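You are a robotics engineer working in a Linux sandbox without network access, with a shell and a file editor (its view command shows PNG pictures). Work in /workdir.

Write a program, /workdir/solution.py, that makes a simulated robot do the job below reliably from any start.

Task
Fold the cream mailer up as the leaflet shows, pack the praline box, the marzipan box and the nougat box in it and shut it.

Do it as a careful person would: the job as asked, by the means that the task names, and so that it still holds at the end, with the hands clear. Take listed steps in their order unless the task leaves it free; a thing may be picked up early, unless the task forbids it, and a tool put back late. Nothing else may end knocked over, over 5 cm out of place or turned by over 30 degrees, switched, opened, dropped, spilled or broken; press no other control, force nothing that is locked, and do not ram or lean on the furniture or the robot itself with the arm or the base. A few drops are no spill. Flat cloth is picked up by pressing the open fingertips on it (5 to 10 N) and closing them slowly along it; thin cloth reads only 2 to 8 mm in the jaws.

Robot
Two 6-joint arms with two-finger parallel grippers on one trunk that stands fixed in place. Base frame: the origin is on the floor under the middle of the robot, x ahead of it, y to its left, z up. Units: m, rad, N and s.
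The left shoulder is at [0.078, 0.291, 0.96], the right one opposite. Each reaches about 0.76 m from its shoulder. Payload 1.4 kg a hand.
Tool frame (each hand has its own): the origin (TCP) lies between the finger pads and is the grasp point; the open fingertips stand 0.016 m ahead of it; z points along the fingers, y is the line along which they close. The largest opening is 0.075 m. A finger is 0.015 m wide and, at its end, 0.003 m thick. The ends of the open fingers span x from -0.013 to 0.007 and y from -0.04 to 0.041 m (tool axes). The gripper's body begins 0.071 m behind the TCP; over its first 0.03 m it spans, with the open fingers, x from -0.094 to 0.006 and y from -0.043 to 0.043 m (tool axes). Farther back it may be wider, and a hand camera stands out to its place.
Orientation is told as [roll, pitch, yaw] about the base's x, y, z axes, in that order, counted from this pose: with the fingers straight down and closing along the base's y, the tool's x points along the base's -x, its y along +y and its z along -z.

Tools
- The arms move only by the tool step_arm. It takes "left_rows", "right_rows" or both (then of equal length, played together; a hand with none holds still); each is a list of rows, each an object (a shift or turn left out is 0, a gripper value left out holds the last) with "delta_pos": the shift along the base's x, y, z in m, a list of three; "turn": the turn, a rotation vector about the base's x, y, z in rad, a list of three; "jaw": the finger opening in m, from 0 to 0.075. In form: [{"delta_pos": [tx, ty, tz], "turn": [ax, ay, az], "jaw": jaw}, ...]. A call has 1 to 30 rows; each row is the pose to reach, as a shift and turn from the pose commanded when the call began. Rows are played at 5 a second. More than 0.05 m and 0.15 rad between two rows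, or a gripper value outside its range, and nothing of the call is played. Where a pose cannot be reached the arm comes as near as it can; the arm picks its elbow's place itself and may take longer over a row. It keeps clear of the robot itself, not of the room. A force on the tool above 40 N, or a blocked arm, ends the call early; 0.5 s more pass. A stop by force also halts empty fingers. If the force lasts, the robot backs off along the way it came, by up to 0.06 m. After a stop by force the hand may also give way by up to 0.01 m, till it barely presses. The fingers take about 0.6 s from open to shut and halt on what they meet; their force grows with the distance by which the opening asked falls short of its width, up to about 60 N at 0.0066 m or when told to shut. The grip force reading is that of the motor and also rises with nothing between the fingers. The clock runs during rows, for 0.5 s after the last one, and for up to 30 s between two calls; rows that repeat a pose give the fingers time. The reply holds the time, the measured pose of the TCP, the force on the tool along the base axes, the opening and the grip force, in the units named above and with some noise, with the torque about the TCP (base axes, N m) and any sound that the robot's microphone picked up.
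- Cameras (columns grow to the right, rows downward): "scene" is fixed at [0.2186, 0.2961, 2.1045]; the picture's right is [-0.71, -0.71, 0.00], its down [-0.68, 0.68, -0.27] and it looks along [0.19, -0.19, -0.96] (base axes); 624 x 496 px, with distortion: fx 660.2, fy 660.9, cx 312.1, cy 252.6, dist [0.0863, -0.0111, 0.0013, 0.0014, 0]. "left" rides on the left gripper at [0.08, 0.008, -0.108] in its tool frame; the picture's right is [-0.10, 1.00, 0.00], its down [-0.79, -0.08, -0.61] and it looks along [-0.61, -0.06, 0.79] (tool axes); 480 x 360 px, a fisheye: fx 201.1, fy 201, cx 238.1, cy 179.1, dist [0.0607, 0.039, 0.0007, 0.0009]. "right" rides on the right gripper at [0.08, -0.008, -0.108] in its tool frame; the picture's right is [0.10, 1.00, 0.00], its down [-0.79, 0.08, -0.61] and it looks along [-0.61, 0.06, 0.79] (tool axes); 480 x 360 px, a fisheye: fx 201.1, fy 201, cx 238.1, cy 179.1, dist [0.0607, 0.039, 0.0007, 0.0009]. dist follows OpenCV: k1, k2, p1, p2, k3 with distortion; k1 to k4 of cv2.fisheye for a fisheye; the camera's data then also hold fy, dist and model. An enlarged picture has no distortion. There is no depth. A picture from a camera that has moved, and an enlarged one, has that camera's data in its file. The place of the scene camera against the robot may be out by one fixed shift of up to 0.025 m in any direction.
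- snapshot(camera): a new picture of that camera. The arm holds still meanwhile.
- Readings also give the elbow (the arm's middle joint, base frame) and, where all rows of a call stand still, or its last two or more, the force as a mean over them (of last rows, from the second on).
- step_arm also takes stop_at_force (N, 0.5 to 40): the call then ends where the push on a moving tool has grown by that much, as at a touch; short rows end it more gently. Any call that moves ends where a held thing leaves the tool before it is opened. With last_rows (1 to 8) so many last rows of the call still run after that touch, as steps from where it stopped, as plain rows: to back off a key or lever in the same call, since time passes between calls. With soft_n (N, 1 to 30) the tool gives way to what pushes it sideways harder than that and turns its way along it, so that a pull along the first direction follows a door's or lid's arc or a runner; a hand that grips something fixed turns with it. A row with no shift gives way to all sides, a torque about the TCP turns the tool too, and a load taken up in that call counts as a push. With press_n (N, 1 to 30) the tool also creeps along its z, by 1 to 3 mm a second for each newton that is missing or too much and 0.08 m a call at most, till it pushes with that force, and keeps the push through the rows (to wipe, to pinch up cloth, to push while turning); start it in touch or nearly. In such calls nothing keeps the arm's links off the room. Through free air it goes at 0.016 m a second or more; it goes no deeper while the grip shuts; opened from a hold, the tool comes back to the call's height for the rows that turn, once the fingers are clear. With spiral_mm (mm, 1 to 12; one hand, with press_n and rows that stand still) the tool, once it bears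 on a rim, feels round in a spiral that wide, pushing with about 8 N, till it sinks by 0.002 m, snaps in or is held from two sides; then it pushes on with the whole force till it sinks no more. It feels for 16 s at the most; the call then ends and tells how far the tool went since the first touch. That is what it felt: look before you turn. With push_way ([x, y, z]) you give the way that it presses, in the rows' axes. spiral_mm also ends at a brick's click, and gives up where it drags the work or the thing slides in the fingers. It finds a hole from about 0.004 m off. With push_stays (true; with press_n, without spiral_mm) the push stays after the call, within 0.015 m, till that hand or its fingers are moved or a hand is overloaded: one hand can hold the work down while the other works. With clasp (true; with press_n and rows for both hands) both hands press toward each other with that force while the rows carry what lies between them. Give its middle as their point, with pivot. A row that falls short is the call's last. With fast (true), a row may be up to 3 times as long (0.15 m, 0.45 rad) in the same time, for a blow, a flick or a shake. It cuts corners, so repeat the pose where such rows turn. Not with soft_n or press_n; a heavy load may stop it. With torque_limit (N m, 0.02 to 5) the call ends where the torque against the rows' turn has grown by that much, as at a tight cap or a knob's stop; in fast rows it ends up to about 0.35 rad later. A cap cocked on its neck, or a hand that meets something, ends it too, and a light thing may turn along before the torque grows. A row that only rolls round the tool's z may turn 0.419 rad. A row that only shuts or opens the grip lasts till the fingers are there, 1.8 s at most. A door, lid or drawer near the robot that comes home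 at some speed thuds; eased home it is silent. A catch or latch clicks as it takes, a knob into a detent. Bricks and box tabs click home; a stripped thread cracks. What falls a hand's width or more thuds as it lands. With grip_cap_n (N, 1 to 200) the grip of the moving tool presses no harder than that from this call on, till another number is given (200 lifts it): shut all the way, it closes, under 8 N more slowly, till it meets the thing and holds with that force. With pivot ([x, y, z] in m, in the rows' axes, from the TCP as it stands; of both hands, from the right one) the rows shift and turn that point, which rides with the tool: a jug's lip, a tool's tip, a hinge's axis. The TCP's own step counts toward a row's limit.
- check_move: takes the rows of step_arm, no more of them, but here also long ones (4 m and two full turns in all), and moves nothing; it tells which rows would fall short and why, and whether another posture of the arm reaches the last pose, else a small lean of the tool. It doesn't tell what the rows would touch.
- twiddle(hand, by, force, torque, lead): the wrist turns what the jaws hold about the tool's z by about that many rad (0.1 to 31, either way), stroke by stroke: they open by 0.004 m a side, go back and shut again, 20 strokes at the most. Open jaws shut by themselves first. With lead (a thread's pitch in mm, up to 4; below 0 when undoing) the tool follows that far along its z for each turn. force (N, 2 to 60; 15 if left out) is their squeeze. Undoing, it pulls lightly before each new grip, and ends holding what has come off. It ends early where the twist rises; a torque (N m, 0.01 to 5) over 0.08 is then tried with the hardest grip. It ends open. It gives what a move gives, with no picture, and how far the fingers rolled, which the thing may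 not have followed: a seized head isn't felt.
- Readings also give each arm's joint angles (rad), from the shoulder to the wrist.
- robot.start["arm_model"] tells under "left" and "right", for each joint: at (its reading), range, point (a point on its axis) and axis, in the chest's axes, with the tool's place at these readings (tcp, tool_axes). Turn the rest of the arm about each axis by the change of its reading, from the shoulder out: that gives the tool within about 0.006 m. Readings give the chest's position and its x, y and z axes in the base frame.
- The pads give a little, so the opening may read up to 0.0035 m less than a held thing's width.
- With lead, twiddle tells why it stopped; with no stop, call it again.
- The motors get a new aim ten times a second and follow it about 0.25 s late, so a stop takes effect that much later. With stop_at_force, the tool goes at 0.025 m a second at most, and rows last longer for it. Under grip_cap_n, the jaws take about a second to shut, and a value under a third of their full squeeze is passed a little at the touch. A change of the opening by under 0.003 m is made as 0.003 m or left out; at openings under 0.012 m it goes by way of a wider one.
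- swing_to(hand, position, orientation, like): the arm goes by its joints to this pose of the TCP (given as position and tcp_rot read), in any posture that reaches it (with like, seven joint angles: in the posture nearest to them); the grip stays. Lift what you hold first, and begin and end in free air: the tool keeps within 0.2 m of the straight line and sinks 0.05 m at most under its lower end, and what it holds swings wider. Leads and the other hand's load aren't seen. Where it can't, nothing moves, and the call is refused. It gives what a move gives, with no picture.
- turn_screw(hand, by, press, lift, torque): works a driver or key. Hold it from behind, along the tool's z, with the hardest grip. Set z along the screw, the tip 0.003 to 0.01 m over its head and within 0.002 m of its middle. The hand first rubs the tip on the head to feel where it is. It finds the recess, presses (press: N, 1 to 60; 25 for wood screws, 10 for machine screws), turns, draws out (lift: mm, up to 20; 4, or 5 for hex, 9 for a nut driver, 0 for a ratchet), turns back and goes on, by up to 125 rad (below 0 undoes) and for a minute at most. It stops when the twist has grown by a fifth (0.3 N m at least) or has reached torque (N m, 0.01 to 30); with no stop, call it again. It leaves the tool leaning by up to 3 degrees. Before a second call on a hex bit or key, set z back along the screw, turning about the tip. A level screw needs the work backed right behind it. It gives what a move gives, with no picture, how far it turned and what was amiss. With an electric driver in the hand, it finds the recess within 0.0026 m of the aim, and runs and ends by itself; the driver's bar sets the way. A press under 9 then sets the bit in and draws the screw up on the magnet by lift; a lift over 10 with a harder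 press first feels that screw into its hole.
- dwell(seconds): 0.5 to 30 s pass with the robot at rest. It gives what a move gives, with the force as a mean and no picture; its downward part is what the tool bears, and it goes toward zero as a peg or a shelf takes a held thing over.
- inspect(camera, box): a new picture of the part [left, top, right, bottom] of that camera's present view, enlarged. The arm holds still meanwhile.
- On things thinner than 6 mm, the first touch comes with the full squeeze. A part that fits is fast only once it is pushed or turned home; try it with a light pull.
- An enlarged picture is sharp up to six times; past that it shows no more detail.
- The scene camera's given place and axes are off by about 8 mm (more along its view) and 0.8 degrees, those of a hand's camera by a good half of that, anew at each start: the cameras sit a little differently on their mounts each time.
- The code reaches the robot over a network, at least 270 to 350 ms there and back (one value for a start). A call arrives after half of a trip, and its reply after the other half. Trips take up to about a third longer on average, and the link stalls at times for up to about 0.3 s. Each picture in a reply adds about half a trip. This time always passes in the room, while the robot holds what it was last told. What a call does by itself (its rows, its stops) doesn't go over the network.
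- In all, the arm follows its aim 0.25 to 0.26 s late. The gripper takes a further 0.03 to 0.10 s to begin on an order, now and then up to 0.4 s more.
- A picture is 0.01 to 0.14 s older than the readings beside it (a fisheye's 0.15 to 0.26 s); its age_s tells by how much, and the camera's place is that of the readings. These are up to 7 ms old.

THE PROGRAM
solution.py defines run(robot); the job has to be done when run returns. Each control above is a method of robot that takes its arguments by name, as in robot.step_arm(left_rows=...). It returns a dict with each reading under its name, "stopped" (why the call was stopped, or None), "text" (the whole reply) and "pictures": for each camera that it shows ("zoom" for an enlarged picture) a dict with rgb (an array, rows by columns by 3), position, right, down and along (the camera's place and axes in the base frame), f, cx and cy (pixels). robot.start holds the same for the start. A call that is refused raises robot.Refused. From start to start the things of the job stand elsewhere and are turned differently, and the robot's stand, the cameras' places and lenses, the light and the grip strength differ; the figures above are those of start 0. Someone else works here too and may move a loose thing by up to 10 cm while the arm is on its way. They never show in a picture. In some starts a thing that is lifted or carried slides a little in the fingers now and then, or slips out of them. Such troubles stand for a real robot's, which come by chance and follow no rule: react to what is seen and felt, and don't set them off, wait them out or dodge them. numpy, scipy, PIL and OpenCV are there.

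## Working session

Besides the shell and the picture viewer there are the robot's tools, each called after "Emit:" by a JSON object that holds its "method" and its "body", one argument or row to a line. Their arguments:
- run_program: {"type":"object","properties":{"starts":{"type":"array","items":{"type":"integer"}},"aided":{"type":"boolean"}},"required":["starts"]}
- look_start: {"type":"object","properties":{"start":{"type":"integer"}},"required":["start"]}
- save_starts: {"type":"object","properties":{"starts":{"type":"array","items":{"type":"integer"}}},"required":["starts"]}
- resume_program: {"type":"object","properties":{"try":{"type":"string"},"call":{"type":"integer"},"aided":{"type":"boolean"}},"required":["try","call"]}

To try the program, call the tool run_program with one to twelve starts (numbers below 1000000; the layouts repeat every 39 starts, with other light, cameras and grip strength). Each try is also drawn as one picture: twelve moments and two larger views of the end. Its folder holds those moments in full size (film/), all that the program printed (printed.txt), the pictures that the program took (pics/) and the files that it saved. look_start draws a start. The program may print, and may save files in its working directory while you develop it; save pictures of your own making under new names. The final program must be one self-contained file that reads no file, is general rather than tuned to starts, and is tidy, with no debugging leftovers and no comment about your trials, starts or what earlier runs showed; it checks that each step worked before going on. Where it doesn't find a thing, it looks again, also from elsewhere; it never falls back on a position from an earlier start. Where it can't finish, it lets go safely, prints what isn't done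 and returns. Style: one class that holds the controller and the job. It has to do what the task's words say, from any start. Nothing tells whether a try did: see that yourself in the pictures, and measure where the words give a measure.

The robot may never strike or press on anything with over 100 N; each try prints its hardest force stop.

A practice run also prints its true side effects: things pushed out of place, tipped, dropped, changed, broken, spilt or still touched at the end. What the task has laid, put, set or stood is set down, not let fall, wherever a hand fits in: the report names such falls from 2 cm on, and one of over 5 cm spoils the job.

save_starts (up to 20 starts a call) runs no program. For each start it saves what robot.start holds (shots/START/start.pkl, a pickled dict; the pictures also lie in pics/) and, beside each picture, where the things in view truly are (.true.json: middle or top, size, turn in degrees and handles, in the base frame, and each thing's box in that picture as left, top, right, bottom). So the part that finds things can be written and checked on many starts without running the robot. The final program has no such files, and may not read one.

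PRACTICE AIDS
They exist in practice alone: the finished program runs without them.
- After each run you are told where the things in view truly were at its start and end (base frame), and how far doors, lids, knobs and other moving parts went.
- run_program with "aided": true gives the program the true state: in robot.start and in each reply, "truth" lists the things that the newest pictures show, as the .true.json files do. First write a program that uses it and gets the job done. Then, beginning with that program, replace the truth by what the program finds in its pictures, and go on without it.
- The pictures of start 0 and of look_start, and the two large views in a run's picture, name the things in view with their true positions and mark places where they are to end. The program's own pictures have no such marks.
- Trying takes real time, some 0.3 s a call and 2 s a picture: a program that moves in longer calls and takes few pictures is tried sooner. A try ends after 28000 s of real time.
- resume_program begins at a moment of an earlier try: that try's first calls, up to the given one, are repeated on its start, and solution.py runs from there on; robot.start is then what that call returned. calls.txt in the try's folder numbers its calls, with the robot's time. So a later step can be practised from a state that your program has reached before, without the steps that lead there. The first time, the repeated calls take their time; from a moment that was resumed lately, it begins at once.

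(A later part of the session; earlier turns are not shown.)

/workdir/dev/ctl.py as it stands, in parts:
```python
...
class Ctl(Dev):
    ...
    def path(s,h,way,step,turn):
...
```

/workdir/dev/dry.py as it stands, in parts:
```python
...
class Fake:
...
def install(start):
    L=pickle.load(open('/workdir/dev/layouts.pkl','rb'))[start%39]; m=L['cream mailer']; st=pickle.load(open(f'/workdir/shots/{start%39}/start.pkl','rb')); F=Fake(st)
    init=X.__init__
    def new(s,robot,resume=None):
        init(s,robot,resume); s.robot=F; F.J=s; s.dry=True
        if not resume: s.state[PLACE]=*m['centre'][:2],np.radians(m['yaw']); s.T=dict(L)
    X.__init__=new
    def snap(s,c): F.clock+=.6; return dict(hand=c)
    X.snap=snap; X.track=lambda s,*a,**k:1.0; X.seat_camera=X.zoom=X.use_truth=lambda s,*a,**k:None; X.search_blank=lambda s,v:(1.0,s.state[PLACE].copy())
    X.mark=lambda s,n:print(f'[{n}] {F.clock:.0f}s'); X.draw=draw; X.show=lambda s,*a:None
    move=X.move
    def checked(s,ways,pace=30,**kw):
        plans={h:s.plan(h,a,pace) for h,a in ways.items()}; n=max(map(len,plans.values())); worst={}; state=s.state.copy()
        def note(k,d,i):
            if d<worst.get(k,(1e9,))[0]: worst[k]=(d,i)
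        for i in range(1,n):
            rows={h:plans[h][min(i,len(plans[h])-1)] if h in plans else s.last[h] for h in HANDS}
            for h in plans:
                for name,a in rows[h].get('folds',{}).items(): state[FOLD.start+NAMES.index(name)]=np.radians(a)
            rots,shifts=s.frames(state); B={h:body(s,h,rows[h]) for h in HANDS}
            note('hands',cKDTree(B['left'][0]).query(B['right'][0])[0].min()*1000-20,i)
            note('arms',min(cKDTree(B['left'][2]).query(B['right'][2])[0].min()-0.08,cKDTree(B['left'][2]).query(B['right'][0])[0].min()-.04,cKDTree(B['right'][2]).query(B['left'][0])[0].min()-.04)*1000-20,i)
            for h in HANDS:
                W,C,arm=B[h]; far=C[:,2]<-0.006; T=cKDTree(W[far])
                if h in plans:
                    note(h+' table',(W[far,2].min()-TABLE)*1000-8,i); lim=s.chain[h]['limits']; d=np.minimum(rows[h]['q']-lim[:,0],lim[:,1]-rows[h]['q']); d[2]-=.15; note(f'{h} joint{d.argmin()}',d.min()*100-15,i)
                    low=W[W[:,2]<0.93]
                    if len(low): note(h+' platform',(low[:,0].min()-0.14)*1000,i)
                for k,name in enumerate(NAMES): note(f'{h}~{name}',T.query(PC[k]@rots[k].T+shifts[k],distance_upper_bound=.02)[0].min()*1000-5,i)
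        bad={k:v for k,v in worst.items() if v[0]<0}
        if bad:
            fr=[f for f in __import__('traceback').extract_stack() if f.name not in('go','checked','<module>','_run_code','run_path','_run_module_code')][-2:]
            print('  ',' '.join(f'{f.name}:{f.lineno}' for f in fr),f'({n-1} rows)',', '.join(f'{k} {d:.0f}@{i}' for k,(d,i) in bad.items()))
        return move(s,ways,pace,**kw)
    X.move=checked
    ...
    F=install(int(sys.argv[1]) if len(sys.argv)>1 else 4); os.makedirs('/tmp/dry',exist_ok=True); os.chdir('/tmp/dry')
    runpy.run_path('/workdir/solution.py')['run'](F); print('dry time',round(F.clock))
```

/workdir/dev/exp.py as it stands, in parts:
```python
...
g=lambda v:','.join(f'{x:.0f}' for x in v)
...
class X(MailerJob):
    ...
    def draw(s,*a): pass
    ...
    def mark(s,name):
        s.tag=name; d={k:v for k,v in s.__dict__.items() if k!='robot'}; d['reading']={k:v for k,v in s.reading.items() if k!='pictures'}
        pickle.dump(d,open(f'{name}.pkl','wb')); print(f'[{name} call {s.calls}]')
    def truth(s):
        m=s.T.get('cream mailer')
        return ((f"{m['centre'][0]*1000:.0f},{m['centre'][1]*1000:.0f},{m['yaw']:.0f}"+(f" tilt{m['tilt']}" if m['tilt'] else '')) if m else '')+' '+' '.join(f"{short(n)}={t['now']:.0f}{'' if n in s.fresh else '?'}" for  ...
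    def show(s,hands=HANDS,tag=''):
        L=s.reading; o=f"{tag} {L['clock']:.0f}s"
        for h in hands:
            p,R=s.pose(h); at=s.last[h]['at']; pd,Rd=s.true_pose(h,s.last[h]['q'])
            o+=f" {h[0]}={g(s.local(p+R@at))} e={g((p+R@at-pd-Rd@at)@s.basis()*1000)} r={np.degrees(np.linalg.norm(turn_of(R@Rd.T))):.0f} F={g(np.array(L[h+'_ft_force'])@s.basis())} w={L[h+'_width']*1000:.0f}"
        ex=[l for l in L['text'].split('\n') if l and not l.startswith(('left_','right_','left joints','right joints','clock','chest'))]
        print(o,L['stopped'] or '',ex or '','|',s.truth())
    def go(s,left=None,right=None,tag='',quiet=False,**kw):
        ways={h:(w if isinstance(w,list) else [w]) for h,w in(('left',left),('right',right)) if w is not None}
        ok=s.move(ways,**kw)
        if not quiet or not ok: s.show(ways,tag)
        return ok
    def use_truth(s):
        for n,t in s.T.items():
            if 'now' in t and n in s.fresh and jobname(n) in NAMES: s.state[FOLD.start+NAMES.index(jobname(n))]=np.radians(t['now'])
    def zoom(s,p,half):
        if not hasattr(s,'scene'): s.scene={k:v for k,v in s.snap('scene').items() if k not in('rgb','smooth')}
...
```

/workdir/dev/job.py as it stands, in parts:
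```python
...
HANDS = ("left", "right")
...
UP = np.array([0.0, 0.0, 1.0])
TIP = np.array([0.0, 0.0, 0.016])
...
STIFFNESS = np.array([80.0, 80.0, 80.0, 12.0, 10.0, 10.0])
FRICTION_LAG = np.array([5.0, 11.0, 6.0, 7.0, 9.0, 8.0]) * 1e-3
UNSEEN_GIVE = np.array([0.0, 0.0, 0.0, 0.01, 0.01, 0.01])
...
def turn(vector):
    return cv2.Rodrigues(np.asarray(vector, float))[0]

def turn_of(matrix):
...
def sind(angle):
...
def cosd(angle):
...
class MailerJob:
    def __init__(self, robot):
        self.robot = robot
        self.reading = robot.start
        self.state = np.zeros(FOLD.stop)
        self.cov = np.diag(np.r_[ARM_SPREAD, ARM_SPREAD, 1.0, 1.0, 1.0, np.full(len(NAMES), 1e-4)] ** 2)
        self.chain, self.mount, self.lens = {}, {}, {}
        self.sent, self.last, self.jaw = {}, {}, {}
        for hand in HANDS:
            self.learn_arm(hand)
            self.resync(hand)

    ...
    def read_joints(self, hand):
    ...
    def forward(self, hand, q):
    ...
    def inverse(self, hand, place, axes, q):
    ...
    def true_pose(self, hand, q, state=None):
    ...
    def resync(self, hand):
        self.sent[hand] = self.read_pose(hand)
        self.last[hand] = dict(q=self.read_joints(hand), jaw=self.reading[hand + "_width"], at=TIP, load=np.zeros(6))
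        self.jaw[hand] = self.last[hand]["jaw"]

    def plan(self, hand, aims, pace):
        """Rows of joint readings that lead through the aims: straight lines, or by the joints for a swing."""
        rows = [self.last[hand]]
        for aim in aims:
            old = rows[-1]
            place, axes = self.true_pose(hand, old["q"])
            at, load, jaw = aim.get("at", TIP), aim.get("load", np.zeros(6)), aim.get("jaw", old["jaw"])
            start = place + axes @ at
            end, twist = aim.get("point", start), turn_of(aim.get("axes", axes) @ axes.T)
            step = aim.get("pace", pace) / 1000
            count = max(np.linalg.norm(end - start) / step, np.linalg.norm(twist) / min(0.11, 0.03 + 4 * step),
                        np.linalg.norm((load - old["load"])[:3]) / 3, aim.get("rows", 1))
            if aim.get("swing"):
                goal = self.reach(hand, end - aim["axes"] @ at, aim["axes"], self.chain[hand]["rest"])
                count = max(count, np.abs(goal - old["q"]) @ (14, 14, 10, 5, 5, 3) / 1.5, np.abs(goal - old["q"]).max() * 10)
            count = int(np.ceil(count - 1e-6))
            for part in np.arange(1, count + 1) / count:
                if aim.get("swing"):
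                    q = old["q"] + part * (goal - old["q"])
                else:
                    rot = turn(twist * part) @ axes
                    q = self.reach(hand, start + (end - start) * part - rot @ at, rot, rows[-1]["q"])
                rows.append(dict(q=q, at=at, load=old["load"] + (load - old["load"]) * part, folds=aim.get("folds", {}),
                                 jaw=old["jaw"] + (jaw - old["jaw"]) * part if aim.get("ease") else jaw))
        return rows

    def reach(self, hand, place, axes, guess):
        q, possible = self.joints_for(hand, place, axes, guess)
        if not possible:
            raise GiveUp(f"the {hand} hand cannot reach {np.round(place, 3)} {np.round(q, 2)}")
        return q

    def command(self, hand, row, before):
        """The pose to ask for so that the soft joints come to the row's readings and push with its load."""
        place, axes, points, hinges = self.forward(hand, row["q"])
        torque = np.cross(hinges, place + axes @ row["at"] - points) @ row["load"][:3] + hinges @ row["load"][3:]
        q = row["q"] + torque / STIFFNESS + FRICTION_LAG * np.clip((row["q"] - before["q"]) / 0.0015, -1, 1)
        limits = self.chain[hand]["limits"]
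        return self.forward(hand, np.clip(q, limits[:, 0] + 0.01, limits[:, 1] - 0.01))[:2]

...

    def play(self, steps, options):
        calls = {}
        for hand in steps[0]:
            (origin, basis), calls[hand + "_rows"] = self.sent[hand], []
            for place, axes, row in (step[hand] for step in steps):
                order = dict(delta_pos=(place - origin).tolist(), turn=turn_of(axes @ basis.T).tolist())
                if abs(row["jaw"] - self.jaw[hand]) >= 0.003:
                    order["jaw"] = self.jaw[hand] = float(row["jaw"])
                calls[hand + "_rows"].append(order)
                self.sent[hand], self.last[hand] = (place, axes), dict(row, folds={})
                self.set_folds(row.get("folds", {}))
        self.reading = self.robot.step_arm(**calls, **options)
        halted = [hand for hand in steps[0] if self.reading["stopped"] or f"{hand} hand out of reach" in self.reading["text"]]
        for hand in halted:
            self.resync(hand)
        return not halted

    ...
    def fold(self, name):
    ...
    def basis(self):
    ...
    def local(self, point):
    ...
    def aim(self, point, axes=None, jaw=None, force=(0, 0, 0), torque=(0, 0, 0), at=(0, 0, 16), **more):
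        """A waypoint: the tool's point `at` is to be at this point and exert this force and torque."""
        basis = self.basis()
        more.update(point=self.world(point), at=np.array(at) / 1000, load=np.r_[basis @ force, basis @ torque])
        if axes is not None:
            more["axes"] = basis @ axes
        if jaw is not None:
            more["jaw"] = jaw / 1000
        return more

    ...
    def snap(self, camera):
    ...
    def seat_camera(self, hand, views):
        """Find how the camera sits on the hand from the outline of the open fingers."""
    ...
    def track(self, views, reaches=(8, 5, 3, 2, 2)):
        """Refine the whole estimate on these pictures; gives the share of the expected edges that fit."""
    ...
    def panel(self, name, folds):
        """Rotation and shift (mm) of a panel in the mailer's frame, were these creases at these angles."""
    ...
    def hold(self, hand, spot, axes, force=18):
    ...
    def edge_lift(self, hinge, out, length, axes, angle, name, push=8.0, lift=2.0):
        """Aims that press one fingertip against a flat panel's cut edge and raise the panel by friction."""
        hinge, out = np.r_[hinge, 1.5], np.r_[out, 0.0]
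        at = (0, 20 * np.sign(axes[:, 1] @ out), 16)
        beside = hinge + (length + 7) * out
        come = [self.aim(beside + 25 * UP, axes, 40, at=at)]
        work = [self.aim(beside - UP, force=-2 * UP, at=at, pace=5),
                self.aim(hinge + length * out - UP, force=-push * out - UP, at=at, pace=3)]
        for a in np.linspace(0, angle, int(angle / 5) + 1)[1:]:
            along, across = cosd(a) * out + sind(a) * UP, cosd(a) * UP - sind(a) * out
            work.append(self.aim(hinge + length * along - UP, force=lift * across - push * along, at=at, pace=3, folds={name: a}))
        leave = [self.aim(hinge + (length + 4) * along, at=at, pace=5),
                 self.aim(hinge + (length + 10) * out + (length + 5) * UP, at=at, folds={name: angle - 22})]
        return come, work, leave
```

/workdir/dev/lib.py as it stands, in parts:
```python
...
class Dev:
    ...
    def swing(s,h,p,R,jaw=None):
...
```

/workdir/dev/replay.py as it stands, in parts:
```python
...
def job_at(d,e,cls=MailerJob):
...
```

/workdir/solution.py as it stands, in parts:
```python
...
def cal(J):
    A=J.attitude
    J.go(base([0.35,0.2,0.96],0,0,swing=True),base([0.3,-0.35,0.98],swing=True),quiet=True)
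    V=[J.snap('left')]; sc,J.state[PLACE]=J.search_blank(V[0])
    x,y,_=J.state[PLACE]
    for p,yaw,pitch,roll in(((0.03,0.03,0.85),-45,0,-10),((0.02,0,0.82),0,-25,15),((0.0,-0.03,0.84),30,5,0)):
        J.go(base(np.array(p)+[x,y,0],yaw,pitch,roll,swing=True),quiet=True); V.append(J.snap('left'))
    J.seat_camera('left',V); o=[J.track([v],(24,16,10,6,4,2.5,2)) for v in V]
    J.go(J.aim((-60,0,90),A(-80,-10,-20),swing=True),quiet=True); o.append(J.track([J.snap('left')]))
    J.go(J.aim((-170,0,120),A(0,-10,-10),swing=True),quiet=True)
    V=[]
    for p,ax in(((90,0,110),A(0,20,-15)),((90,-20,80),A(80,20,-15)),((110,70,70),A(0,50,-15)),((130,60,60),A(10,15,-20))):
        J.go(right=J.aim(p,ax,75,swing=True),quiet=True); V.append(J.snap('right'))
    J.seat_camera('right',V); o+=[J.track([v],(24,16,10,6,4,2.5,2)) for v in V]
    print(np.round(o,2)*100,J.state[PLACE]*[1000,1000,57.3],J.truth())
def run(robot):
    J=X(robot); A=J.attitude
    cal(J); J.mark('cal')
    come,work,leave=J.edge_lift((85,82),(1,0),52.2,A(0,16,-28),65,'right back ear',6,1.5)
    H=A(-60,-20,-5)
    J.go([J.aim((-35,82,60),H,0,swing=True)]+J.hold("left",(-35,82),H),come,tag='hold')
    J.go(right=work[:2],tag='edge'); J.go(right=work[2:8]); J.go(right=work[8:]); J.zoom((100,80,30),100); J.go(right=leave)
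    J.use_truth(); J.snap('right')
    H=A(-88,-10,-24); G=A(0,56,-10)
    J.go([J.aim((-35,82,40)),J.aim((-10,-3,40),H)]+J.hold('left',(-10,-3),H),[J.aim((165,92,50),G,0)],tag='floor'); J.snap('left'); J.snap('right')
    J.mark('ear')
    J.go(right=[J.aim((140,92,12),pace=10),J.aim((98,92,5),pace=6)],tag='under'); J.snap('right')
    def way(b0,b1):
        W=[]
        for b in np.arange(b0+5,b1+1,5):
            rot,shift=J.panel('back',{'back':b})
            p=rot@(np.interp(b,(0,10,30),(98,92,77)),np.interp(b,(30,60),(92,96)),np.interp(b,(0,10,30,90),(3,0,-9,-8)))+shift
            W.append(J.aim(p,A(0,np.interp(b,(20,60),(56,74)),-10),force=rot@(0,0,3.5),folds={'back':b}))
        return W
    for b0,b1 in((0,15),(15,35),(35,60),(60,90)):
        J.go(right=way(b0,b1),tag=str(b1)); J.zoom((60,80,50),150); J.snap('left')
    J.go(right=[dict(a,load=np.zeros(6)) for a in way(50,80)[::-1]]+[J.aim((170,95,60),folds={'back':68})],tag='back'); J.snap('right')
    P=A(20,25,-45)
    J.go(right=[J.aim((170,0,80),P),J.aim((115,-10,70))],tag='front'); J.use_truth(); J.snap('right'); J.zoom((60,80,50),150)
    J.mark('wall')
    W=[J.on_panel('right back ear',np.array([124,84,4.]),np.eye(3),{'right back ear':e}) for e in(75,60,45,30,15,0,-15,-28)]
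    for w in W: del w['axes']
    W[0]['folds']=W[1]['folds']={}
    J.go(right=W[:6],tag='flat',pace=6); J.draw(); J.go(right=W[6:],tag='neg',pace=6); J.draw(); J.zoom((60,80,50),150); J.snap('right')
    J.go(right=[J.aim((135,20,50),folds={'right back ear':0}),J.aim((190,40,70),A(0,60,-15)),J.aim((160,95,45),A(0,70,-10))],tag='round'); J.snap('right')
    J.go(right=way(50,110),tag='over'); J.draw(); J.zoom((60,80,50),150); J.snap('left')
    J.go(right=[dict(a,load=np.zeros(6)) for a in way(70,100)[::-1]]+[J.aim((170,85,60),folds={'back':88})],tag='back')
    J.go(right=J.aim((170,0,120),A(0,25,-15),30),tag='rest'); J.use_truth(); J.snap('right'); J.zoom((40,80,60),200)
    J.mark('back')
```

```bash
cd /workdir; python3 - <<'EOF'
s=open('dev/job.py').read()
s=s.replace("FRICTION_LAG = np.array([5.0, 11.0, 6.0, 7.0, 9.0, 8.0]) * 1e-3","FRICTION_LAG = np.array([4.0, 13.0, 8.0, 10.0, 9.0, 7.0]) * 1e-3")
s=s.replace("""        self.sent, self.last, self.jaw = {}, {}, {}
""","""        self.sent, self.last, self.jaw, self.trim = {}, {}, {}, {}
        self.lag = {hand: np.array([FRICTION_LAG, FRICTION_LAG]) for hand in HANDS}
""")
s=s.replace("""at=TIP, load=np.zeros(6))
        self.jaw[hand] = self.last[hand]["jaw"]
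""","""at=TIP, load=np.zeros(6),
                               way=np.zeros(6))
        self.jaw[hand], self.trim[hand] = self.last[hand]["jaw"], np.zeros(6)
""")
a=s.index("    def plan(self"); b=s.index("    def reach(self")
s=s[:a]+'''    def plan(self, hand, aims, pace):
        """Rows of joint readings that lead through the aims: straight lines, or by the joints for a swing."""
        rows = [self.last[hand]]
        for aim in aims:
            old = rows[-1]
            place, axes = self.true_pose(hand, old["q"])
            at, load, jaw = aim.get("at", TIP), aim.get("load", np.zeros(6)), aim.get("jaw", old["jaw"])
            start = place + axes @ at
            end, twist = aim.get("point", start), turn_of(aim.get("axes", axes) @ axes.T)
            step = aim.get("pace", pace) / 1000
            count = max(np.linalg.norm(end - start) / step, np.linalg.norm(twist) / min(0.11, 0.03 + 4 * step),
                        np.linalg.norm((load - old["load"])[:3]) / 3, aim.get("rows", 1))
            if aim.get("swing"):
                goal = self.reach(hand, end - aim["axes"] @ at, aim["axes"], self.chain[hand]["rest"])
                count = max(count, np.abs(goal - old["q"]) @ (14, 14, 10, 5, 5, 3) / 1.5, np.abs(goal - old["q"]).max() * 10)
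            count = int(np.ceil(count - 1e-6))
            parts = np.arange(1, count + 1) / count
            if aim is aims[-1] and np.linalg.norm(end - start) / count > 0.007:
                parts = np.r_[parts[:-1], 1 - 0.4 / count, 1 - 0.12 / count, 1]
            for part in parts:
                if aim.get("swing"):
                    q = old["q"] + part * (goal - old["q"])
                else:
                    rot = turn(twist * part) @ axes
                    q = self.reach(hand, start + (end - start) * part - rot @ at, rot, rows[-1]["q"])
                rows.append(dict(q=q, at=at, load=old["load"] + (load - old["load"]) * part, folds=aim.get("folds", {}),
                                 jaw=old["jaw"] + (jaw - old["jaw"]) * part if aim.get("ease") else jaw,
                                 way=np.clip(rows[-1]["way"] + (q - rows[-1]["q"]) / 0.0015, -1, 1)))
        return rows

'''+s[b:]
a=s.index("    def command(self"); b=s.index("    def play(self")
s=s[:a]+'''    def leverage(self, hand, row):
        """How the row's tool point shifts and turns with each joint."""
        place, axes, points, hinges = self.forward(hand, row["q"])
        return np.c_[np.cross(hinges, place + axes @ row["at"] - points), hinges]

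    def command(self, hand, row):
        """The pose to ask for so that the soft joints come to the row's readings and push with its load."""
        lag = row["way"] * np.where(row["way"] > 0, *self.lag[hand])
        q = row["q"] + self.leverage(hand, row) @ row["load"] / STIFFNESS + lag + self.trim[hand]
        limits = self.chain[hand]["limits"]
        return self.forward(hand, np.clip(q, limits[:, 0] + 0.01, limits[:, 1] - 0.01))[:2]

    def move(self, ways, pace=30, trimmed=False, **options):
        """Play each hand's aims; pace is the longest step of a row in mm. False if the arms were stopped."""
        plans = {hand: self.plan(hand, aims, pace) for hand, aims in ways.items()}
        length, poses, steps = max(map(len, plans.values())), dict(self.sent), []
        for hand, rows in plans.items():
            rows += rows[-1:] * (length - len(rows))
            self.trim[hand] = self.trim[hand] * trimmed
        for i in range(1, length):
            before, poses = poses, {hand: self.command(hand, rows[i]) for hand, rows in plans.items()}
            gaps = {hand: (poses[hand][0] - before[hand][0], turn_of(poses[hand][1] @ before[hand][1].T)) for hand in plans}
            parts = 1 + int(max(max(np.linalg.norm(shift) / 0.046, np.linalg.norm(twist) / 0.14) for shift, twist in gaps.values()))
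            for part in np.arange(1, parts + 1) / parts:
                steps.append({hand: (before[hand][0] + part * shift, turn(part * twist) @ before[hand][1], plans[hand][i])
                              for hand, (shift, twist) in gaps.items()})
        steps.append(steps[-1])
        return all(self.play(steps[first:first + 30], options) for first in range(0, len(steps), 30))

    def travel(self, ways, pace=30):
        """Move through free air, and learn from where the joints come to rest how much they stick."""
        before = {hand: self.last[hand]["q"] for hand in ways}
        if not self.move(ways, pace):
            return False
        for hand in ways:
            row = self.last[hand]
            short = (row["q"] - self.read_joints(hand)) * row["way"]
            for j in np.flatnonzero(((row["q"] - before[hand]) * row["way"] > 0.04) & (np.abs(row["way"]) == 1)):
                shares = (0.4, 0.2) if row["way"][j] > 0 else (0.2, 0.4)
                self.lag[hand][:, j] = np.clip(self.lag[hand][:, j] + np.multiply(shares, np.clip(short[j], -0.01, 0.01)), 0, 0.03)
        return True

    def correct(self, hand, firm=None):
        """Trim the commands by what the joints fall short, except along a firm contact. Gives the miss in mm."""
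        row = self.last[hand]
        short, lever = row["q"] - self.read_joints(hand), self.leverage(hand, row)[:, :3]
        if firm is not None:
            torque = lever @ firm
            short -= torque / STIFFNESS * (torque @ short) / (torque @ (torque / STIFFNESS))
        self.trim[hand] = np.clip(self.trim[hand] + short, -3 / STIFFNESS - 0.01, 3 / STIFFNESS + 0.01)
        return np.linalg.norm(short @ lever) * 1000

    def steer(self, hand, aims, chunk=3, pace=8, within=2.0, tries=3, trimmed=False):
        """Lead one hand through the aims in short stretches, correcting it by its readings."""
        for first in range(0, len(aims), chunk):
            stretch = aims[first:first + chunk]
            if not self.move({hand: stretch}, pace, trimmed or first > 0):
                return False
            miss = self.correct(hand, stretch[-1].get("firm"))
        for _ in range(tries):
            if miss < within:
                break
            if not self.move({hand: [dict(aims[-1], swing=False, rows=1)]}, pace, True):
                return False
            miss = self.correct(hand, aims[-1].get("firm"))
        return True

'''+s[b:]
s=s.replace("""        if axes is not None:
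            more["axes"] = basis @ axes
""","""        if axes is not None:
            more["axes"] = basis @ axes
        if "firm" in more:
            more["firm"] = basis @ more["firm"]
""")
s=s.replace("at=at, pace=3, folds={name: a}))","at=at, pace=3, firm=along, folds={name: a}))")
open('dev/job.py','w').write(s)
e=open('dev/exp.py').read()
e=e.replace("""        ok=s.move(ways,**kw)
""","""        ok=s.travel(ways,**kw) if free else s.move(ways,**kw)
""").replace("quiet=False,**kw):","quiet=False,free=False,**kw):")
e=e.replace("    def use_truth(s):","""    def st(s,h,aims,tag='',**kw):
        ok=s.steer(h,aims,**kw); s.show([h],tag+f' trim{g(s.trim[h]*1000)}'); return ok
    def use_truth(s):""")
open('dev/exp.py','w').write(e)
d=open('dev/dry.py').read()
d=d.replace("def checked(s,ways,pace=30,**kw):","def checked(s,ways,pace=30,trimmed=False,**kw):").replace("return move(s,ways,pace,**kw)","return move(s,ways,pace,trimmed,**kw)").replace("('go','checked',","('go','st','steer','travel','checked',")
open('dev/dry.py','w').write(d)

s=open('solution.py').read()
s=s.replace("swing=True),quiet=True)","swing=True),quiet=True,free=True)")
s=s.replace("J.seat_camera('left',V); o=[","o=[J.seat_camera('left',V)]+[").replace("J.seat_camera('right',V); o+=[","o+=[J.seat_camera('right',V)]+[")
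s=s.replace("J.truth())\ndef run","J.truth(),J.lag['left']*1000,J.lag['right']*1000)\ndef run")
s=s.replace("J.go(right=work[2:8]); J.go(right=work[8:]); J.zoom((100,80,30),100);","J.st('right',work[2:8],tries=0); J.st('right',work[8:],trimmed=True);")
s=s.replace("J.go(right=way(b0,b1),tag=str(b1));","J.st('right',way(b0,b1),str(b1),tries=0,trimmed=b0>0);")
s=s.replace("J.go(right=[J.aim((140,92,12),pace=10),J.aim((98,92,5),pace=6)],tag='under')","J.st('right',[J.aim((140,92,9),pace=10)],'low'); J.go(right=J.aim((98,92,4),pace=6),tag='under',trimmed=True)")
s=s.replace("J.go(right=W[:6],tag='flat',pace=6); J.draw(); J.go(right=W[6:],tag='neg',pace=6);","J.st('right',W[:6],'flat'); J.st('right',W[6:],'neg',trimmed=True);")
s=s.replace("J.go(right=way(50,110),tag='over');","J.st('right',way(50,110),'over',chunk=4);")
open('solution.py','w').write(s)
EOF
sed -i 's/X.seat_camera=X.zoom/X.seat_camera=X.track; X.zoom/' dev/dry.py; python3 dev/dry.py 12 2>&1 | grep -v "right~right" | tail -20
```

```text
   run:20 cal:5 (8 rows) left joint3 -2@1, right joint3 -1@1
[100. 100. 100. 100. 100. 100. 100. 100. 100. 100. 100.] [421. 167. -84.] 421,167,-84  [[ 4. 13.  8. 10.  9.  7.]
 [ 4. 13.  8. 10.  9.  7.]] [[ 4. 13.  8. 10.  9.  7.]
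 [ 4. 13.  8. 10.  9.  7.]]
[cal] 44s
[ear] 71s
[wall] 99s
   run:46 (11 rows) hands -11@7
[back] 128s
dry time 128
```

Emit:
{"method": "run_program", "body": {
  "starts": [12],
  "aided": true
}}

```text
start 12: the program ran to its end; ended at 151 s after 81 calls; force stops 0; side effects: parcel is still touched; picture: runs/021_start12/film.png
truly, at the start (base frame, m): cream mailer middle [0.421, 0.167, 0.721], turned -84.0 degrees; praline box middle [0.623, -0.085, 0.739], turned -102.0 degrees; cream mailer inside top [0.425, 0.168, 0.723], turned -84.0 degrees; marzipan box middle [0.607, -0.161, 0.738], turned -102.0 degrees; nougat box middle [0.59, -0.237, 0.738], turned -102.0 degrees; cream mailer front wall middle [0.336, 0.158, 0.721], turned to 0.0 degrees (shut 90.0, open 0.0); cream mailer right front ear middle [0.348, 0.05, 0.721], turned to -0.0 degrees (shut 90.0, open 0.0); cream mailer right outer wall middle [0.433, 0.048, 0.721], turned to -0.0 degrees (shut 90.0, open 0.0); cream mailer left front ear middle [0.326, 0.267, 0.721], turned to -0.0 degrees (shut 90.0, open 0.0); cream mailer right wall top middle [0.437, 0.013, 0.721], turned to 0.0 degrees (shut 90.0, open 0.0); cream mailer right inner wall middle [0.441, -0.021, 0.721], turned to 0.0 degrees (shut 90.0, open 0.0); cream mailer left outer wall middle [0.408, 0.287, 0.721], turned to -0.0 degrees (shut 90.0, open 0.0); cream mailer back wall middle [0.506, 0.176, 0.721], turned to -0.0 degrees (shut 90.0, open 0.0); cream mailer right back ear middle [0.516, 0.068, 0.721], turned to 0.0 degrees (shut 90.0, open 0.0); cream mailer left wall top middle [0.405, 0.321, 0.721], turned to 0.0 degrees (shut 90.0, open 0.0); cream mailer left back ear middle [0.493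, 0.284, 0.721], turned to 0.0 degrees (shut 90.0, open 0.0)
truly, at the end (base frame, m): cream mailer middle [0.422, 0.168, 0.721], turned -84.0 degrees; praline box middle [0.623, -0.085, 0.739], turned -102.0 degrees; cream mailer inside top [0.426, 0.168, 0.723], turned -84.0 degrees; marzipan box middle [0.607, -0.161, 0.738], turned -102.0 degrees; nougat box middle [0.59, -0.237, 0.738], turned -102.0 degrees; cream mailer front wall middle [0.337, 0.159, 0.722], turned to 0.0 degrees (shut 90.0, open 0.0); cream mailer back wall middle [0.507, 0.177, 0.721], turned to -0.0 degrees (shut 90.0, open 0.0); cream mailer left outer wall middle [0.409, 0.287, 0.722], turned to 0.0 degrees (shut 90.0, open 0.0); cream mailer left front ear middle [0.326, 0.267, 0.722], turned to -0.0 degrees (shut 90.0, open 0.0); cream mailer right inner wall middle [0.441, -0.02, 0.721], turned to -0.0 degrees (shut 90.0, open 0.0); cream mailer right wall top middle [0.438, 0.014, 0.721], turned to 0.0 degrees (shut 90.0, open 0.0); cream mailer left back ear middle [0.494, 0.285, 0.722], turned to 0.0 degrees (shut 90.0, open 0.0); cream mailer right outer wall middle [0.434, 0.048, 0.721], turned to -0.0 degrees (shut 90.0, open 0.0); cream mailer left wall top middle [0.405, 0.322, 0.722], turned to -0.0 degrees (shut 90.0, open 0.0); cream mailer right front ear middle [0.349, 0.051, 0.722], turned to 0.0 degrees (shut 90.0, open 0.0); cream mailer right back ear middle [0.516, 0.07, 0.729], turned to 19.2 degrees (shut 90.0, open 0.0)
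truly, parts that move: cream mailer front wall turns from 90 (shut) to 0 (open) degrees: 0 at the start, 0 to 0 on the way, 0 at the end; cream mailer right front ear turns from 90 (shut) to 0 (open) degrees: -0 at the start, -0 to -0 on the way, 0 at the end; cream mailer right outer wall turns from 90 (shut) to 0 (open) degrees: -0 at the start, -0 to -0 on the way, -0 at the end; cream mailer left front ear turns from 90 (shut) to 0 (open) degrees: -0 at the start, -0 to -0 on the way, -0 at the end; cream mailer right wall top turns from 90 (shut) to 0 (open) degrees: 0 at the start, 0 to 0 on the way, 0 at the end; cream mailer right inner wall turns from 90 (shut) to 0 (open) degrees: 0 at the start, 0 to 0 on the way, -0 at the end; cream mailer left outer wall turns from 90 (shut) to 0 (open) degrees: -0 at the start, -0 to -0 on the way, 0 at the end; cream mailer back wall turns from 90 (shut) to 0 (open) degrees: -0 at the start, -0 to 0.9 on the way, -0 at the end
[100.  85.  91.  93.  81.  80.  97.  93.  84.  91.  89.] [418.  168.1 -84.5] 421,167,-84  [[ 6.  11.9  5.3  6.6 10.4 10.6]
 [ 5.1 12.1  7.3  5.9  8.5  8.7]] [[ 4.2 14.8  7.3  8.6  7.4  6.8]
 [ 4.1 15.1  8.4 10.2  8.7  6. ]]
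[cal call 19]
hold 51s l=-38,77,4 e=-3,-5,-0 r=1 F=-0,-1,21 w=0 r=146,77,21 e=2,-5,-5 r=1 F=-1,1,-1 w=40   | 421,167,-84 
edge 54s r=135,77,4 e=-3,-5,4 r=1 F=8,-5,3 w=40   | 421,167,-84 
 trim0,-19,-3,-17,-9,1 58s r=133,77,17 e=2,-5,-9 r=1 F=6,1,-1 w=40   | 421,167,-84 RBE=14
 trim-28,-3,10,-65,36,-17 68s r=114,80,46 e=7,-2,-2 r=2 F=1,-1,4 w=40   | 421,167,-84 RBE=59
 71s r=148,81,56 e=1,-1,-3 r=1 F=-3,4,-0 w=40   | 421,167,-84 RBE=44
floor 76s l=-17,-14,2 e=-7,-11,-2 r=3 F=-1,-4,27 w=0 r=165,92,50 e=0,-0,0 r=0 F=0,-3,0 w=0   | 420,167,-84 RBE=44
[ear call 34]
low trim1,3,-4,2,-0,1 80s r=141,92,10 e=1,0,1 r=0 F=1,-4,2 w=0   | 420,167,-84 RBE=44
under 83s r=98,92,4 e=-0,0,-0 r=0 F=2,-4,2 w=0   | 420,167,-84 RBE=44
15 trim12,4,-10,18,19,-6 85s r=92,94,12 e=4,2,3 r=1 F=2,0,-1 w=0   | 420,167,-84 RBE=67
35 trim-5,41,2,11,56,-11 90s r=70,90,27 e=-7,-1,11 r=2 F=1,3,2 w=0   | 420,167,-84 RBE=129
60 trim-10,17,-3,3,62,-9 94s r=79,76,20 e=2,-6,-13 r=2 F=1,-2,3 w=0   | 420,167,-84 RBE=125
90 trim-9,-15,-12,-16,53,-5 99s r=78,59,37 e=1,-3,-7 r=1 F=2,2,-1 w=0   | 420,167,-84 RBE=109
back 103s r=170,93,56 e=0,-2,-4 r=0 F=-1,1,-1 w=0   | 420,167,-84 RBE=72
front 108s r=116,-10,69 e=1,-0,-1 r=0 F=3,-2,1 w=0   | 420,167,-84 RBE=72
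[wall call 58]
flat trim2,4,7,21,11,2 120s r=124,86,7 e=-1,2,2 r=0 F=-0,-1,2 w=0   | 420,167,-84 
neg trim0,0,0,0,0,0 126s r=109,102,12 e=-0,-0,0 r=0 F=-0,-0,1 w=0 stopped in row 2 (right hand): the arm was blocked (hand on something outside); the commanded pose is now the measured one ['stops so far: 1', 'stopped in row 2 (right hand): the arm was blocked (hand on something outside); the commanded pose is now the measured one'] | 422,168,-84 RBE=11
round 132s r=163,86,35 e=3,-8,-10 r=3 F=0,-3,1 w=0  ['stops so far: 1'] | 422,168,-84 RBE=19
over trim-9,-40,-1,-86,76,43 142s r=78,48,42 e=1,1,-1 r=1 F=0,2,-2 w=0  ['stops so far: 1'] | 422,168,-84 RBE=19
back 146s r=172,75,48 e=2,-10,-12 r=3 F=-0,-1,-0 w=0  ['stops so far: 1'] | 422,168,-84 RBE=19
rest 150s r=172,-5,112 e=2,-5,-8 r=2 F=-0,2,-1 w=30  ['stops so far: 1'] | 422,168,-84 RBE=19
[back call 81]
```

```bash
cd /workdir
cat > /tmp/t.py <<'EOF'
import sys; sys.path.insert(0,'/workdir/dev')
from replay import *
d,L=load('021'); prev={}
np.set_printoptions(precision=0,suppress=True,formatter={'float':lambda x:f'{x:5.1f}'})
for e in L:
    if e['name']!='step_arm' or e['call']<19 or e['call']>66: continue
    J=job_at(d,e); J.reading=e['reply']; h='right'; J.lag=pickle.load(open(d+'/cal.pkl','rb'))['lag']
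    q=J.read_joints(h); qc=J.inverse(h,*e['sent'][h],q)[0]; row=e['last'][h]
    if h in prev and np.abs(q-prev[h]).max()>1e-3:
        way=np.clip((q-prev[h])/.01,-1,1); tau=(qc-q-way*J.lag[h].mean(0))*STIFFNESS; lev=J.leverage(h,dict(row,q=q))[:,:3]; w=1/(J.lag[h].mean(0)*STIFFNESS)
        F=np.linalg.lstsq(lev*w[:,None],tau*w,rcond=None)[0]; p,R=J.true_pose(h,q)
        print(e['call'],'tip',J.local(p+R@row['at']),'F',F@J.basis(),'ff',row['load'][:3]@J.basis(),'res',(tau-lev@F)*w,e['T']['cream mailer right back ear']['now'])
    prev[h]=q
EOF
python3 /tmp/t.py
```

```text
21 tip [134.5  76.6   4.0] F [ -4.8   0.3  -0.9] ff [ -6.0   0.0  -1.0] res [  1.4   1.0  -1.8   0.4   1.2   0.3] 0.0
22 tip [133.9  77.4  10.2] F [ -5.7  -0.3   1.6] ff [ -6.2  -0.0  -0.1] res [  0.3  -0.3   0.3  -0.0   0.4   0.6] 5.1
23 tip [132.6  77.4  17.2] F [ -5.5  -0.7   1.8] ff [ -5.9  -0.0  -1.7] res [ -0.2  -0.6   0.9  -0.2  -0.1   0.3] 13.6
24 tip [125.1  77.0  33.8] F [ -5.5   0.4  -1.5] ff [ -5.3  -0.0  -3.2] res [  0.6   0.9  -1.2   0.3   0.6   0.3] 35.5
25 tip [ 90.8  77.3  53.6] F [ -2.6   1.8  -3.6] ff [ -4.3   0.0  -4.4] res [  0.4  -0.4   0.4  -0.0   0.5   0.4] 86.3
26 tip [ 95.1  78.0  52.2] F [ -1.2   1.3  -3.9] ff [ -3.9  -0.0  -4.8] res [  0.2   1.2  -1.6   0.3   0.5   0.9] 83.5
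27 tip [104.5  79.8  50.8] F [ -2.2   3.1  -6.8] ff [ -3.9  -0.0  -4.8] res [ -0.7  -0.5   0.6  -0.1  -0.7  -0.6] 74.4
28 tip [112.2  80.0  47.4] F [ -3.1   4.0  -7.4] ff [ -3.9  -0.0  -4.8] res [ -0.4   0.2  -0.3   0.1  -0.1   0.7] 64.0
29 tip [114.3  80.3  45.9] F [ -4.0   4.7  -8.2] ff [ -3.9  -0.0  -4.8] res [ -1.0  -0.2   0.2  -0.0  -0.8  -0.0] 59.3
30 tip [148.0  81.0  55.8] F [ -0.2   0.3  -0.2] ff [  0.0   0.0   0.0] res [  0.1  -0.6   0.7  -0.1   0.2   0.5] 44.4
32 tip [165.4  91.9  50.4] F [  0.4  -0.7  -0.0] ff [  0.0   0.0   0.0] res [  0.0  -0.0  -0.4   0.5   0.5   1.5] 44.4
35 tip [140.8  92.3   9.8] F [ -0.2  -0.0  -0.0] ff [  0.0   0.0   0.0] res [  0.0   0.2  -0.5   0.2   0.1   0.2] 44.4
36 tip [ 97.8  92.0   3.7] F [  0.2  -0.3   0.1] ff [  0.0   0.0   0.0] res [  0.1   0.4  -1.4   0.6   0.3   0.6] 44.4
38 tip [ 92.1  93.6  12.5] F [ -2.4  -0.4  -0.0] ff [  0.0  -0.9   3.4] res [  0.3  -0.2  -2.7   1.2   0.5   0.3] 66.6
42 tip [ 70.1  90.9  30.3] F [ -1.1  -0.8  -0.4] ff [  0.0  -1.7   3.0] res [ -0.1   0.5   1.1  -0.6  -0.1   0.2] 123.7
43 tip [ 70.4  90.0  27.2] F [  0.2  -0.5  -0.2] ff [ -0.0  -2.0   2.9] res [ -0.0   0.8  -0.7   0.2   0.0   0.3] 129.4
46 tip [ 75.3  82.8  25.3] F [ -0.0  -0.4   0.1] ff [  0.0  -2.7   2.2] res [ -0.0   0.5  -0.5   0.4   0.2   0.8] 124.9
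47 tip [ 78.5  76.3  20.4] F [ -0.2  -0.4  -0.4] ff [  0.0  -3.0   1.8] res [ -0.0   0.5  -0.5   0.2   0.0   0.4] 125.1
50 tip [ 80.5  67.7  24.2] F [ -1.4  -0.4  -0.1] ff [  0.0  -3.4   0.9] res [  0.0  -0.5   0.2   0.4   0.2   0.5] 112.4
51 tip [ 77.8  58.9  36.6] F [ -0.8  -0.4  -0.3] ff [  0.0  -3.5   0.0] res [  0.0  -0.6  -0.3   0.5   0.1   0.1] 108.6
54 tip [170.5  92.8  55.9] F [ -0.2   0.4   0.6] ff [  0.0   0.0   0.0] res [ -0.0  -0.1   0.4   0.1   0.2   0.9] 71.7
56 tip [115.9 -10.1  69.2] F [ -3.9   4.9  -6.9] ff [  0.0   0.0   0.0] res [  0.6  -0.0  -1.8   0.8   1.0   2.2] 71.7
59 tip [108.3  83.1  32.8] F [  2.3  -3.2   4.2] ff [  0.0   0.0   0.0] res [ -0.6  -0.1   1.1  -0.4  -0.4   0.1] 49.9
60 tip [122.7  85.5   7.2] F [  0.3  -0.2  -0.1] ff [  0.0   0.0   0.0] res [ -0.6   0.0  -0.4   0.1  -0.5  -0.3] -0.0
61 tip [123.2  85.7   7.1] F [ -0.9   1.8  -2.7] ff [  0.0   0.0   0.0] res [ -0.7   0.2   1.0  -0.4  -0.7  -0.7] -0.0
62 tip [123.6  85.6   7.2] F [ -0.6   1.3  -3.0] ff [  0.0   0.0   0.0] res [ -0.7   0.1  -0.1  -0.0  -0.8  -1.0] -0.0
63 tip [123.6  85.5   7.2] F [ -0.4   1.0  -3.0] ff [  0.0   0.0   0.0] res [ -0.1   0.0  -0.1   0.0  -0.1  -0.1] -0.0
64 tip [114.7  96.7   6.3] F [  0.1  -0.4  -3.4] ff [  0.0   0.0   0.0] res [  0.4  -0.2  -0.7   0.3   0.6   1.0] -0.0
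65 tip [113.0  96.4   5.3] F [ -0.7   0.9  -6.9] ff [  0.0   0.0   0.0] res [  0.1  -0.2  -0.7   0.2  -0.1  -0.5] -0.0
66 tip [112.6  95.7   4.1] F [ -0.3   0.2  -8.6] ff [  0.0   0.0   0.0] res [ -0.4  -0.1  -0.7   0.3  -0.5  -0.6] -0.0
```

```bash
cd /workdir
python3 - <<'EOF'
s=open('/workdir/dev/job.py').read()
s=s.replace("        at = (0, 20 * np.sign(axes[:, 1] @ out), 16)\n","        at = (0, -2 * np.sign(axes[:, 1] @ out), 16)\n").replace("self.aim(beside + 25 * UP, axes, 40, at=at)","self.aim(beside + 25 * UP, axes, 0, at=at)")
open('/workdir/dev/job.py','w').write(s)
EOF
cat > solution.py <<'EOF'
import sys, re; sys.path.insert(0,'/workdir/dev')
from exp import *
def run(robot):
    J=X(robot,'/workdir/runs/021_start12/cal.pkl'); A=J.attitude
    come,work,leave=J.edge_lift((28,-54),(0,-1),63.8,A(90,20,-10),65,'front',8,2.7)
    H=A(-90,-15,5)
    J.go([J.aim((5,15,60),H,0,swing=True)],[J.aim((130,-60,80)),dict(come[0],swing=True)],quiet=True,free=True); J.track([J.snap('right')]); J.track([J.snap('left')])
    come,work,leave=J.edge_lift((28,-54),(0,-1),63.8,A(90,20,-10),65,'front',8,2.7)
    J.go(J.hold('left',(5,15),H),come,tag='hold')
    J.go(right=work[:2],tag='edge'); J.snap('right'); J.st('right',work[2:8],tries=0); J.st('right',work[8:],trimmed=True,tries=0); J.snap('right'); J.go(right=leave)
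    J.use_truth(); J.snap('right')
    G=A(0,78,-10); P=A(-90,-10,0)
    J.go([J.aim((5,15,90)),J.aim((-30,-80,90),P)],[J.aim((170,-60,90)),J.aim((175,135,45),G,swing=True)],tag='ready',free=True); J.snap('left'); J.snap('right')
    J.mark('front'); f=J.fold('front')
    def arc(a): return J.aim((-30,-54-50*cosd(a)+4*sind(a),1.5+50*sind(a)+3*cosd(a)),force=(0,0,-1.5*(a<f)))
    J.st('left',[arc(a) for a in np.r_[f+20,f+8,np.linspace(f,max(f-36,6),7)]],'tilt',tries=1); J.zoom((40,80,50),220); J.snap('right'); J.snap('left')
    J.st('right',[J.aim((160,135,32)),J.aim((62,140,30),pace=10)],'in',tries=0); J.snap('right'); J.draw()
    J.go([arc(a) for a in np.r_[f-25:f+25:6]],pace=6,tag='up'); J.zoom((40,80,50),220); J.snap('right')
    H=A(-88,-10,-24)
    J.go([J.aim((-20,-60,90)),J.aim((-5,-3,60),H),J.aim((-5,-3,16),pace=6),J.aim((-5,0,4),force=(0,0,-18),pace=3)],tag='floor'); J.zoom((40,80,50),220); J.snap('right'); J.snap('left')
    J.mark('under')
    def way(b0,b1):
        W=[]
        for b in np.arange(b0+5,b1+1,5):
            rot,shift=J.panel('back',{'back':b})
            p=rot@(62,144,np.interp(b,(25,60,90),(-14,-10,-8)))+shift
            W.append(J.aim(p,A(0,78,np.interp(b,(30,80),(-10,0))),force=rot@(0,0,2),folds={'back':b}))
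        return W
    for b0,b1 in((25,45),(45,75),(75,110)):
        J.st('right',way(b0,b1),str(b1),tries=0,trimmed=b0>25); J.zoom((60,80,50),200); J.snap('left'); J.draw()
    J.go(right=[dict(a,load=np.zeros(6)) for a in way(65,100)[::-1]]+[J.aim((170,90,90),folds={'back':88})],tag='back')
    J.go(right=J.aim((170,0,120),A(0,25,-15),30),tag='rest'); J.use_truth(); J.snap('right'); J.zoom((40,80,60),200)
    J.mark('back')
EOF
python3 dev/dry.py 12 2>&1 | tail -20
```

```text
Traceback (most recent call last):
  File "/workdir/dev/dry.py", line 87, in <module>
    runpy.run_path('/workdir/solution.py')['run'](F); print('dry time',round(F.clock))
    ~~~~~~~~~~~~~~~~~~~~~~~~~~~~~~~~~~~~~~~~~~~~~^^^
  File "/workdir/solution.py", line 17, in run
    J.st('right',[J.aim((160,135,32)),J.aim((62,140,30),pace=10)],'in',tries=0); J.snap('right'); J.draw()
    ~~~~^^^^^^^^^^^^^^^^^^^^^^^^^^^^^^^^^^^^^^^^^^^^^^^^^^^^^^^^^^^^^^^^^^^^^^^
  File "/workdir/dev/exp.py", line 48, in st
    ok=s.steer(h,aims,**kw); s.show([h],tag+f' trim{g(s.trim[h]*1000)}'); return ok
  File "/workdir/dev/job.py", line 329, in steer
    if not self.move({hand: stretch}, pace, trimmed or first > 0):
           ~~~~~~~~~^^^^^^^^^^^^^^^^^^^^^^^^^^^^^^^^^^^^^^^^^^^^^
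  File "/workdir/dev/dry.py", line 61, in checked
    plans={h:s.plan(h,a,pace) for h,a in ways.items()}; n=max(map(len,plans.values())); worst={}; state=s.state.copy()
             ~~~~~~^^^^^^^^^^
  File "/workdir/dev/job.py", line 261, in plan
    q = self.reach(hand, start + (end - start) * part - rot @ at, rot, rows[-1]["q"])
  File "/workdir/dev/job.py", line 270, in reach
    raise GiveUp(f"the {hand} hand cannot reach {np.round(place, 3)} {np.round(q, 2)}")
job.GiveUp: the right hand cannot reach [0.6 0.1 0.8] [ 0.4  1.9  0.2 -0.1  0.5  1. ]
```

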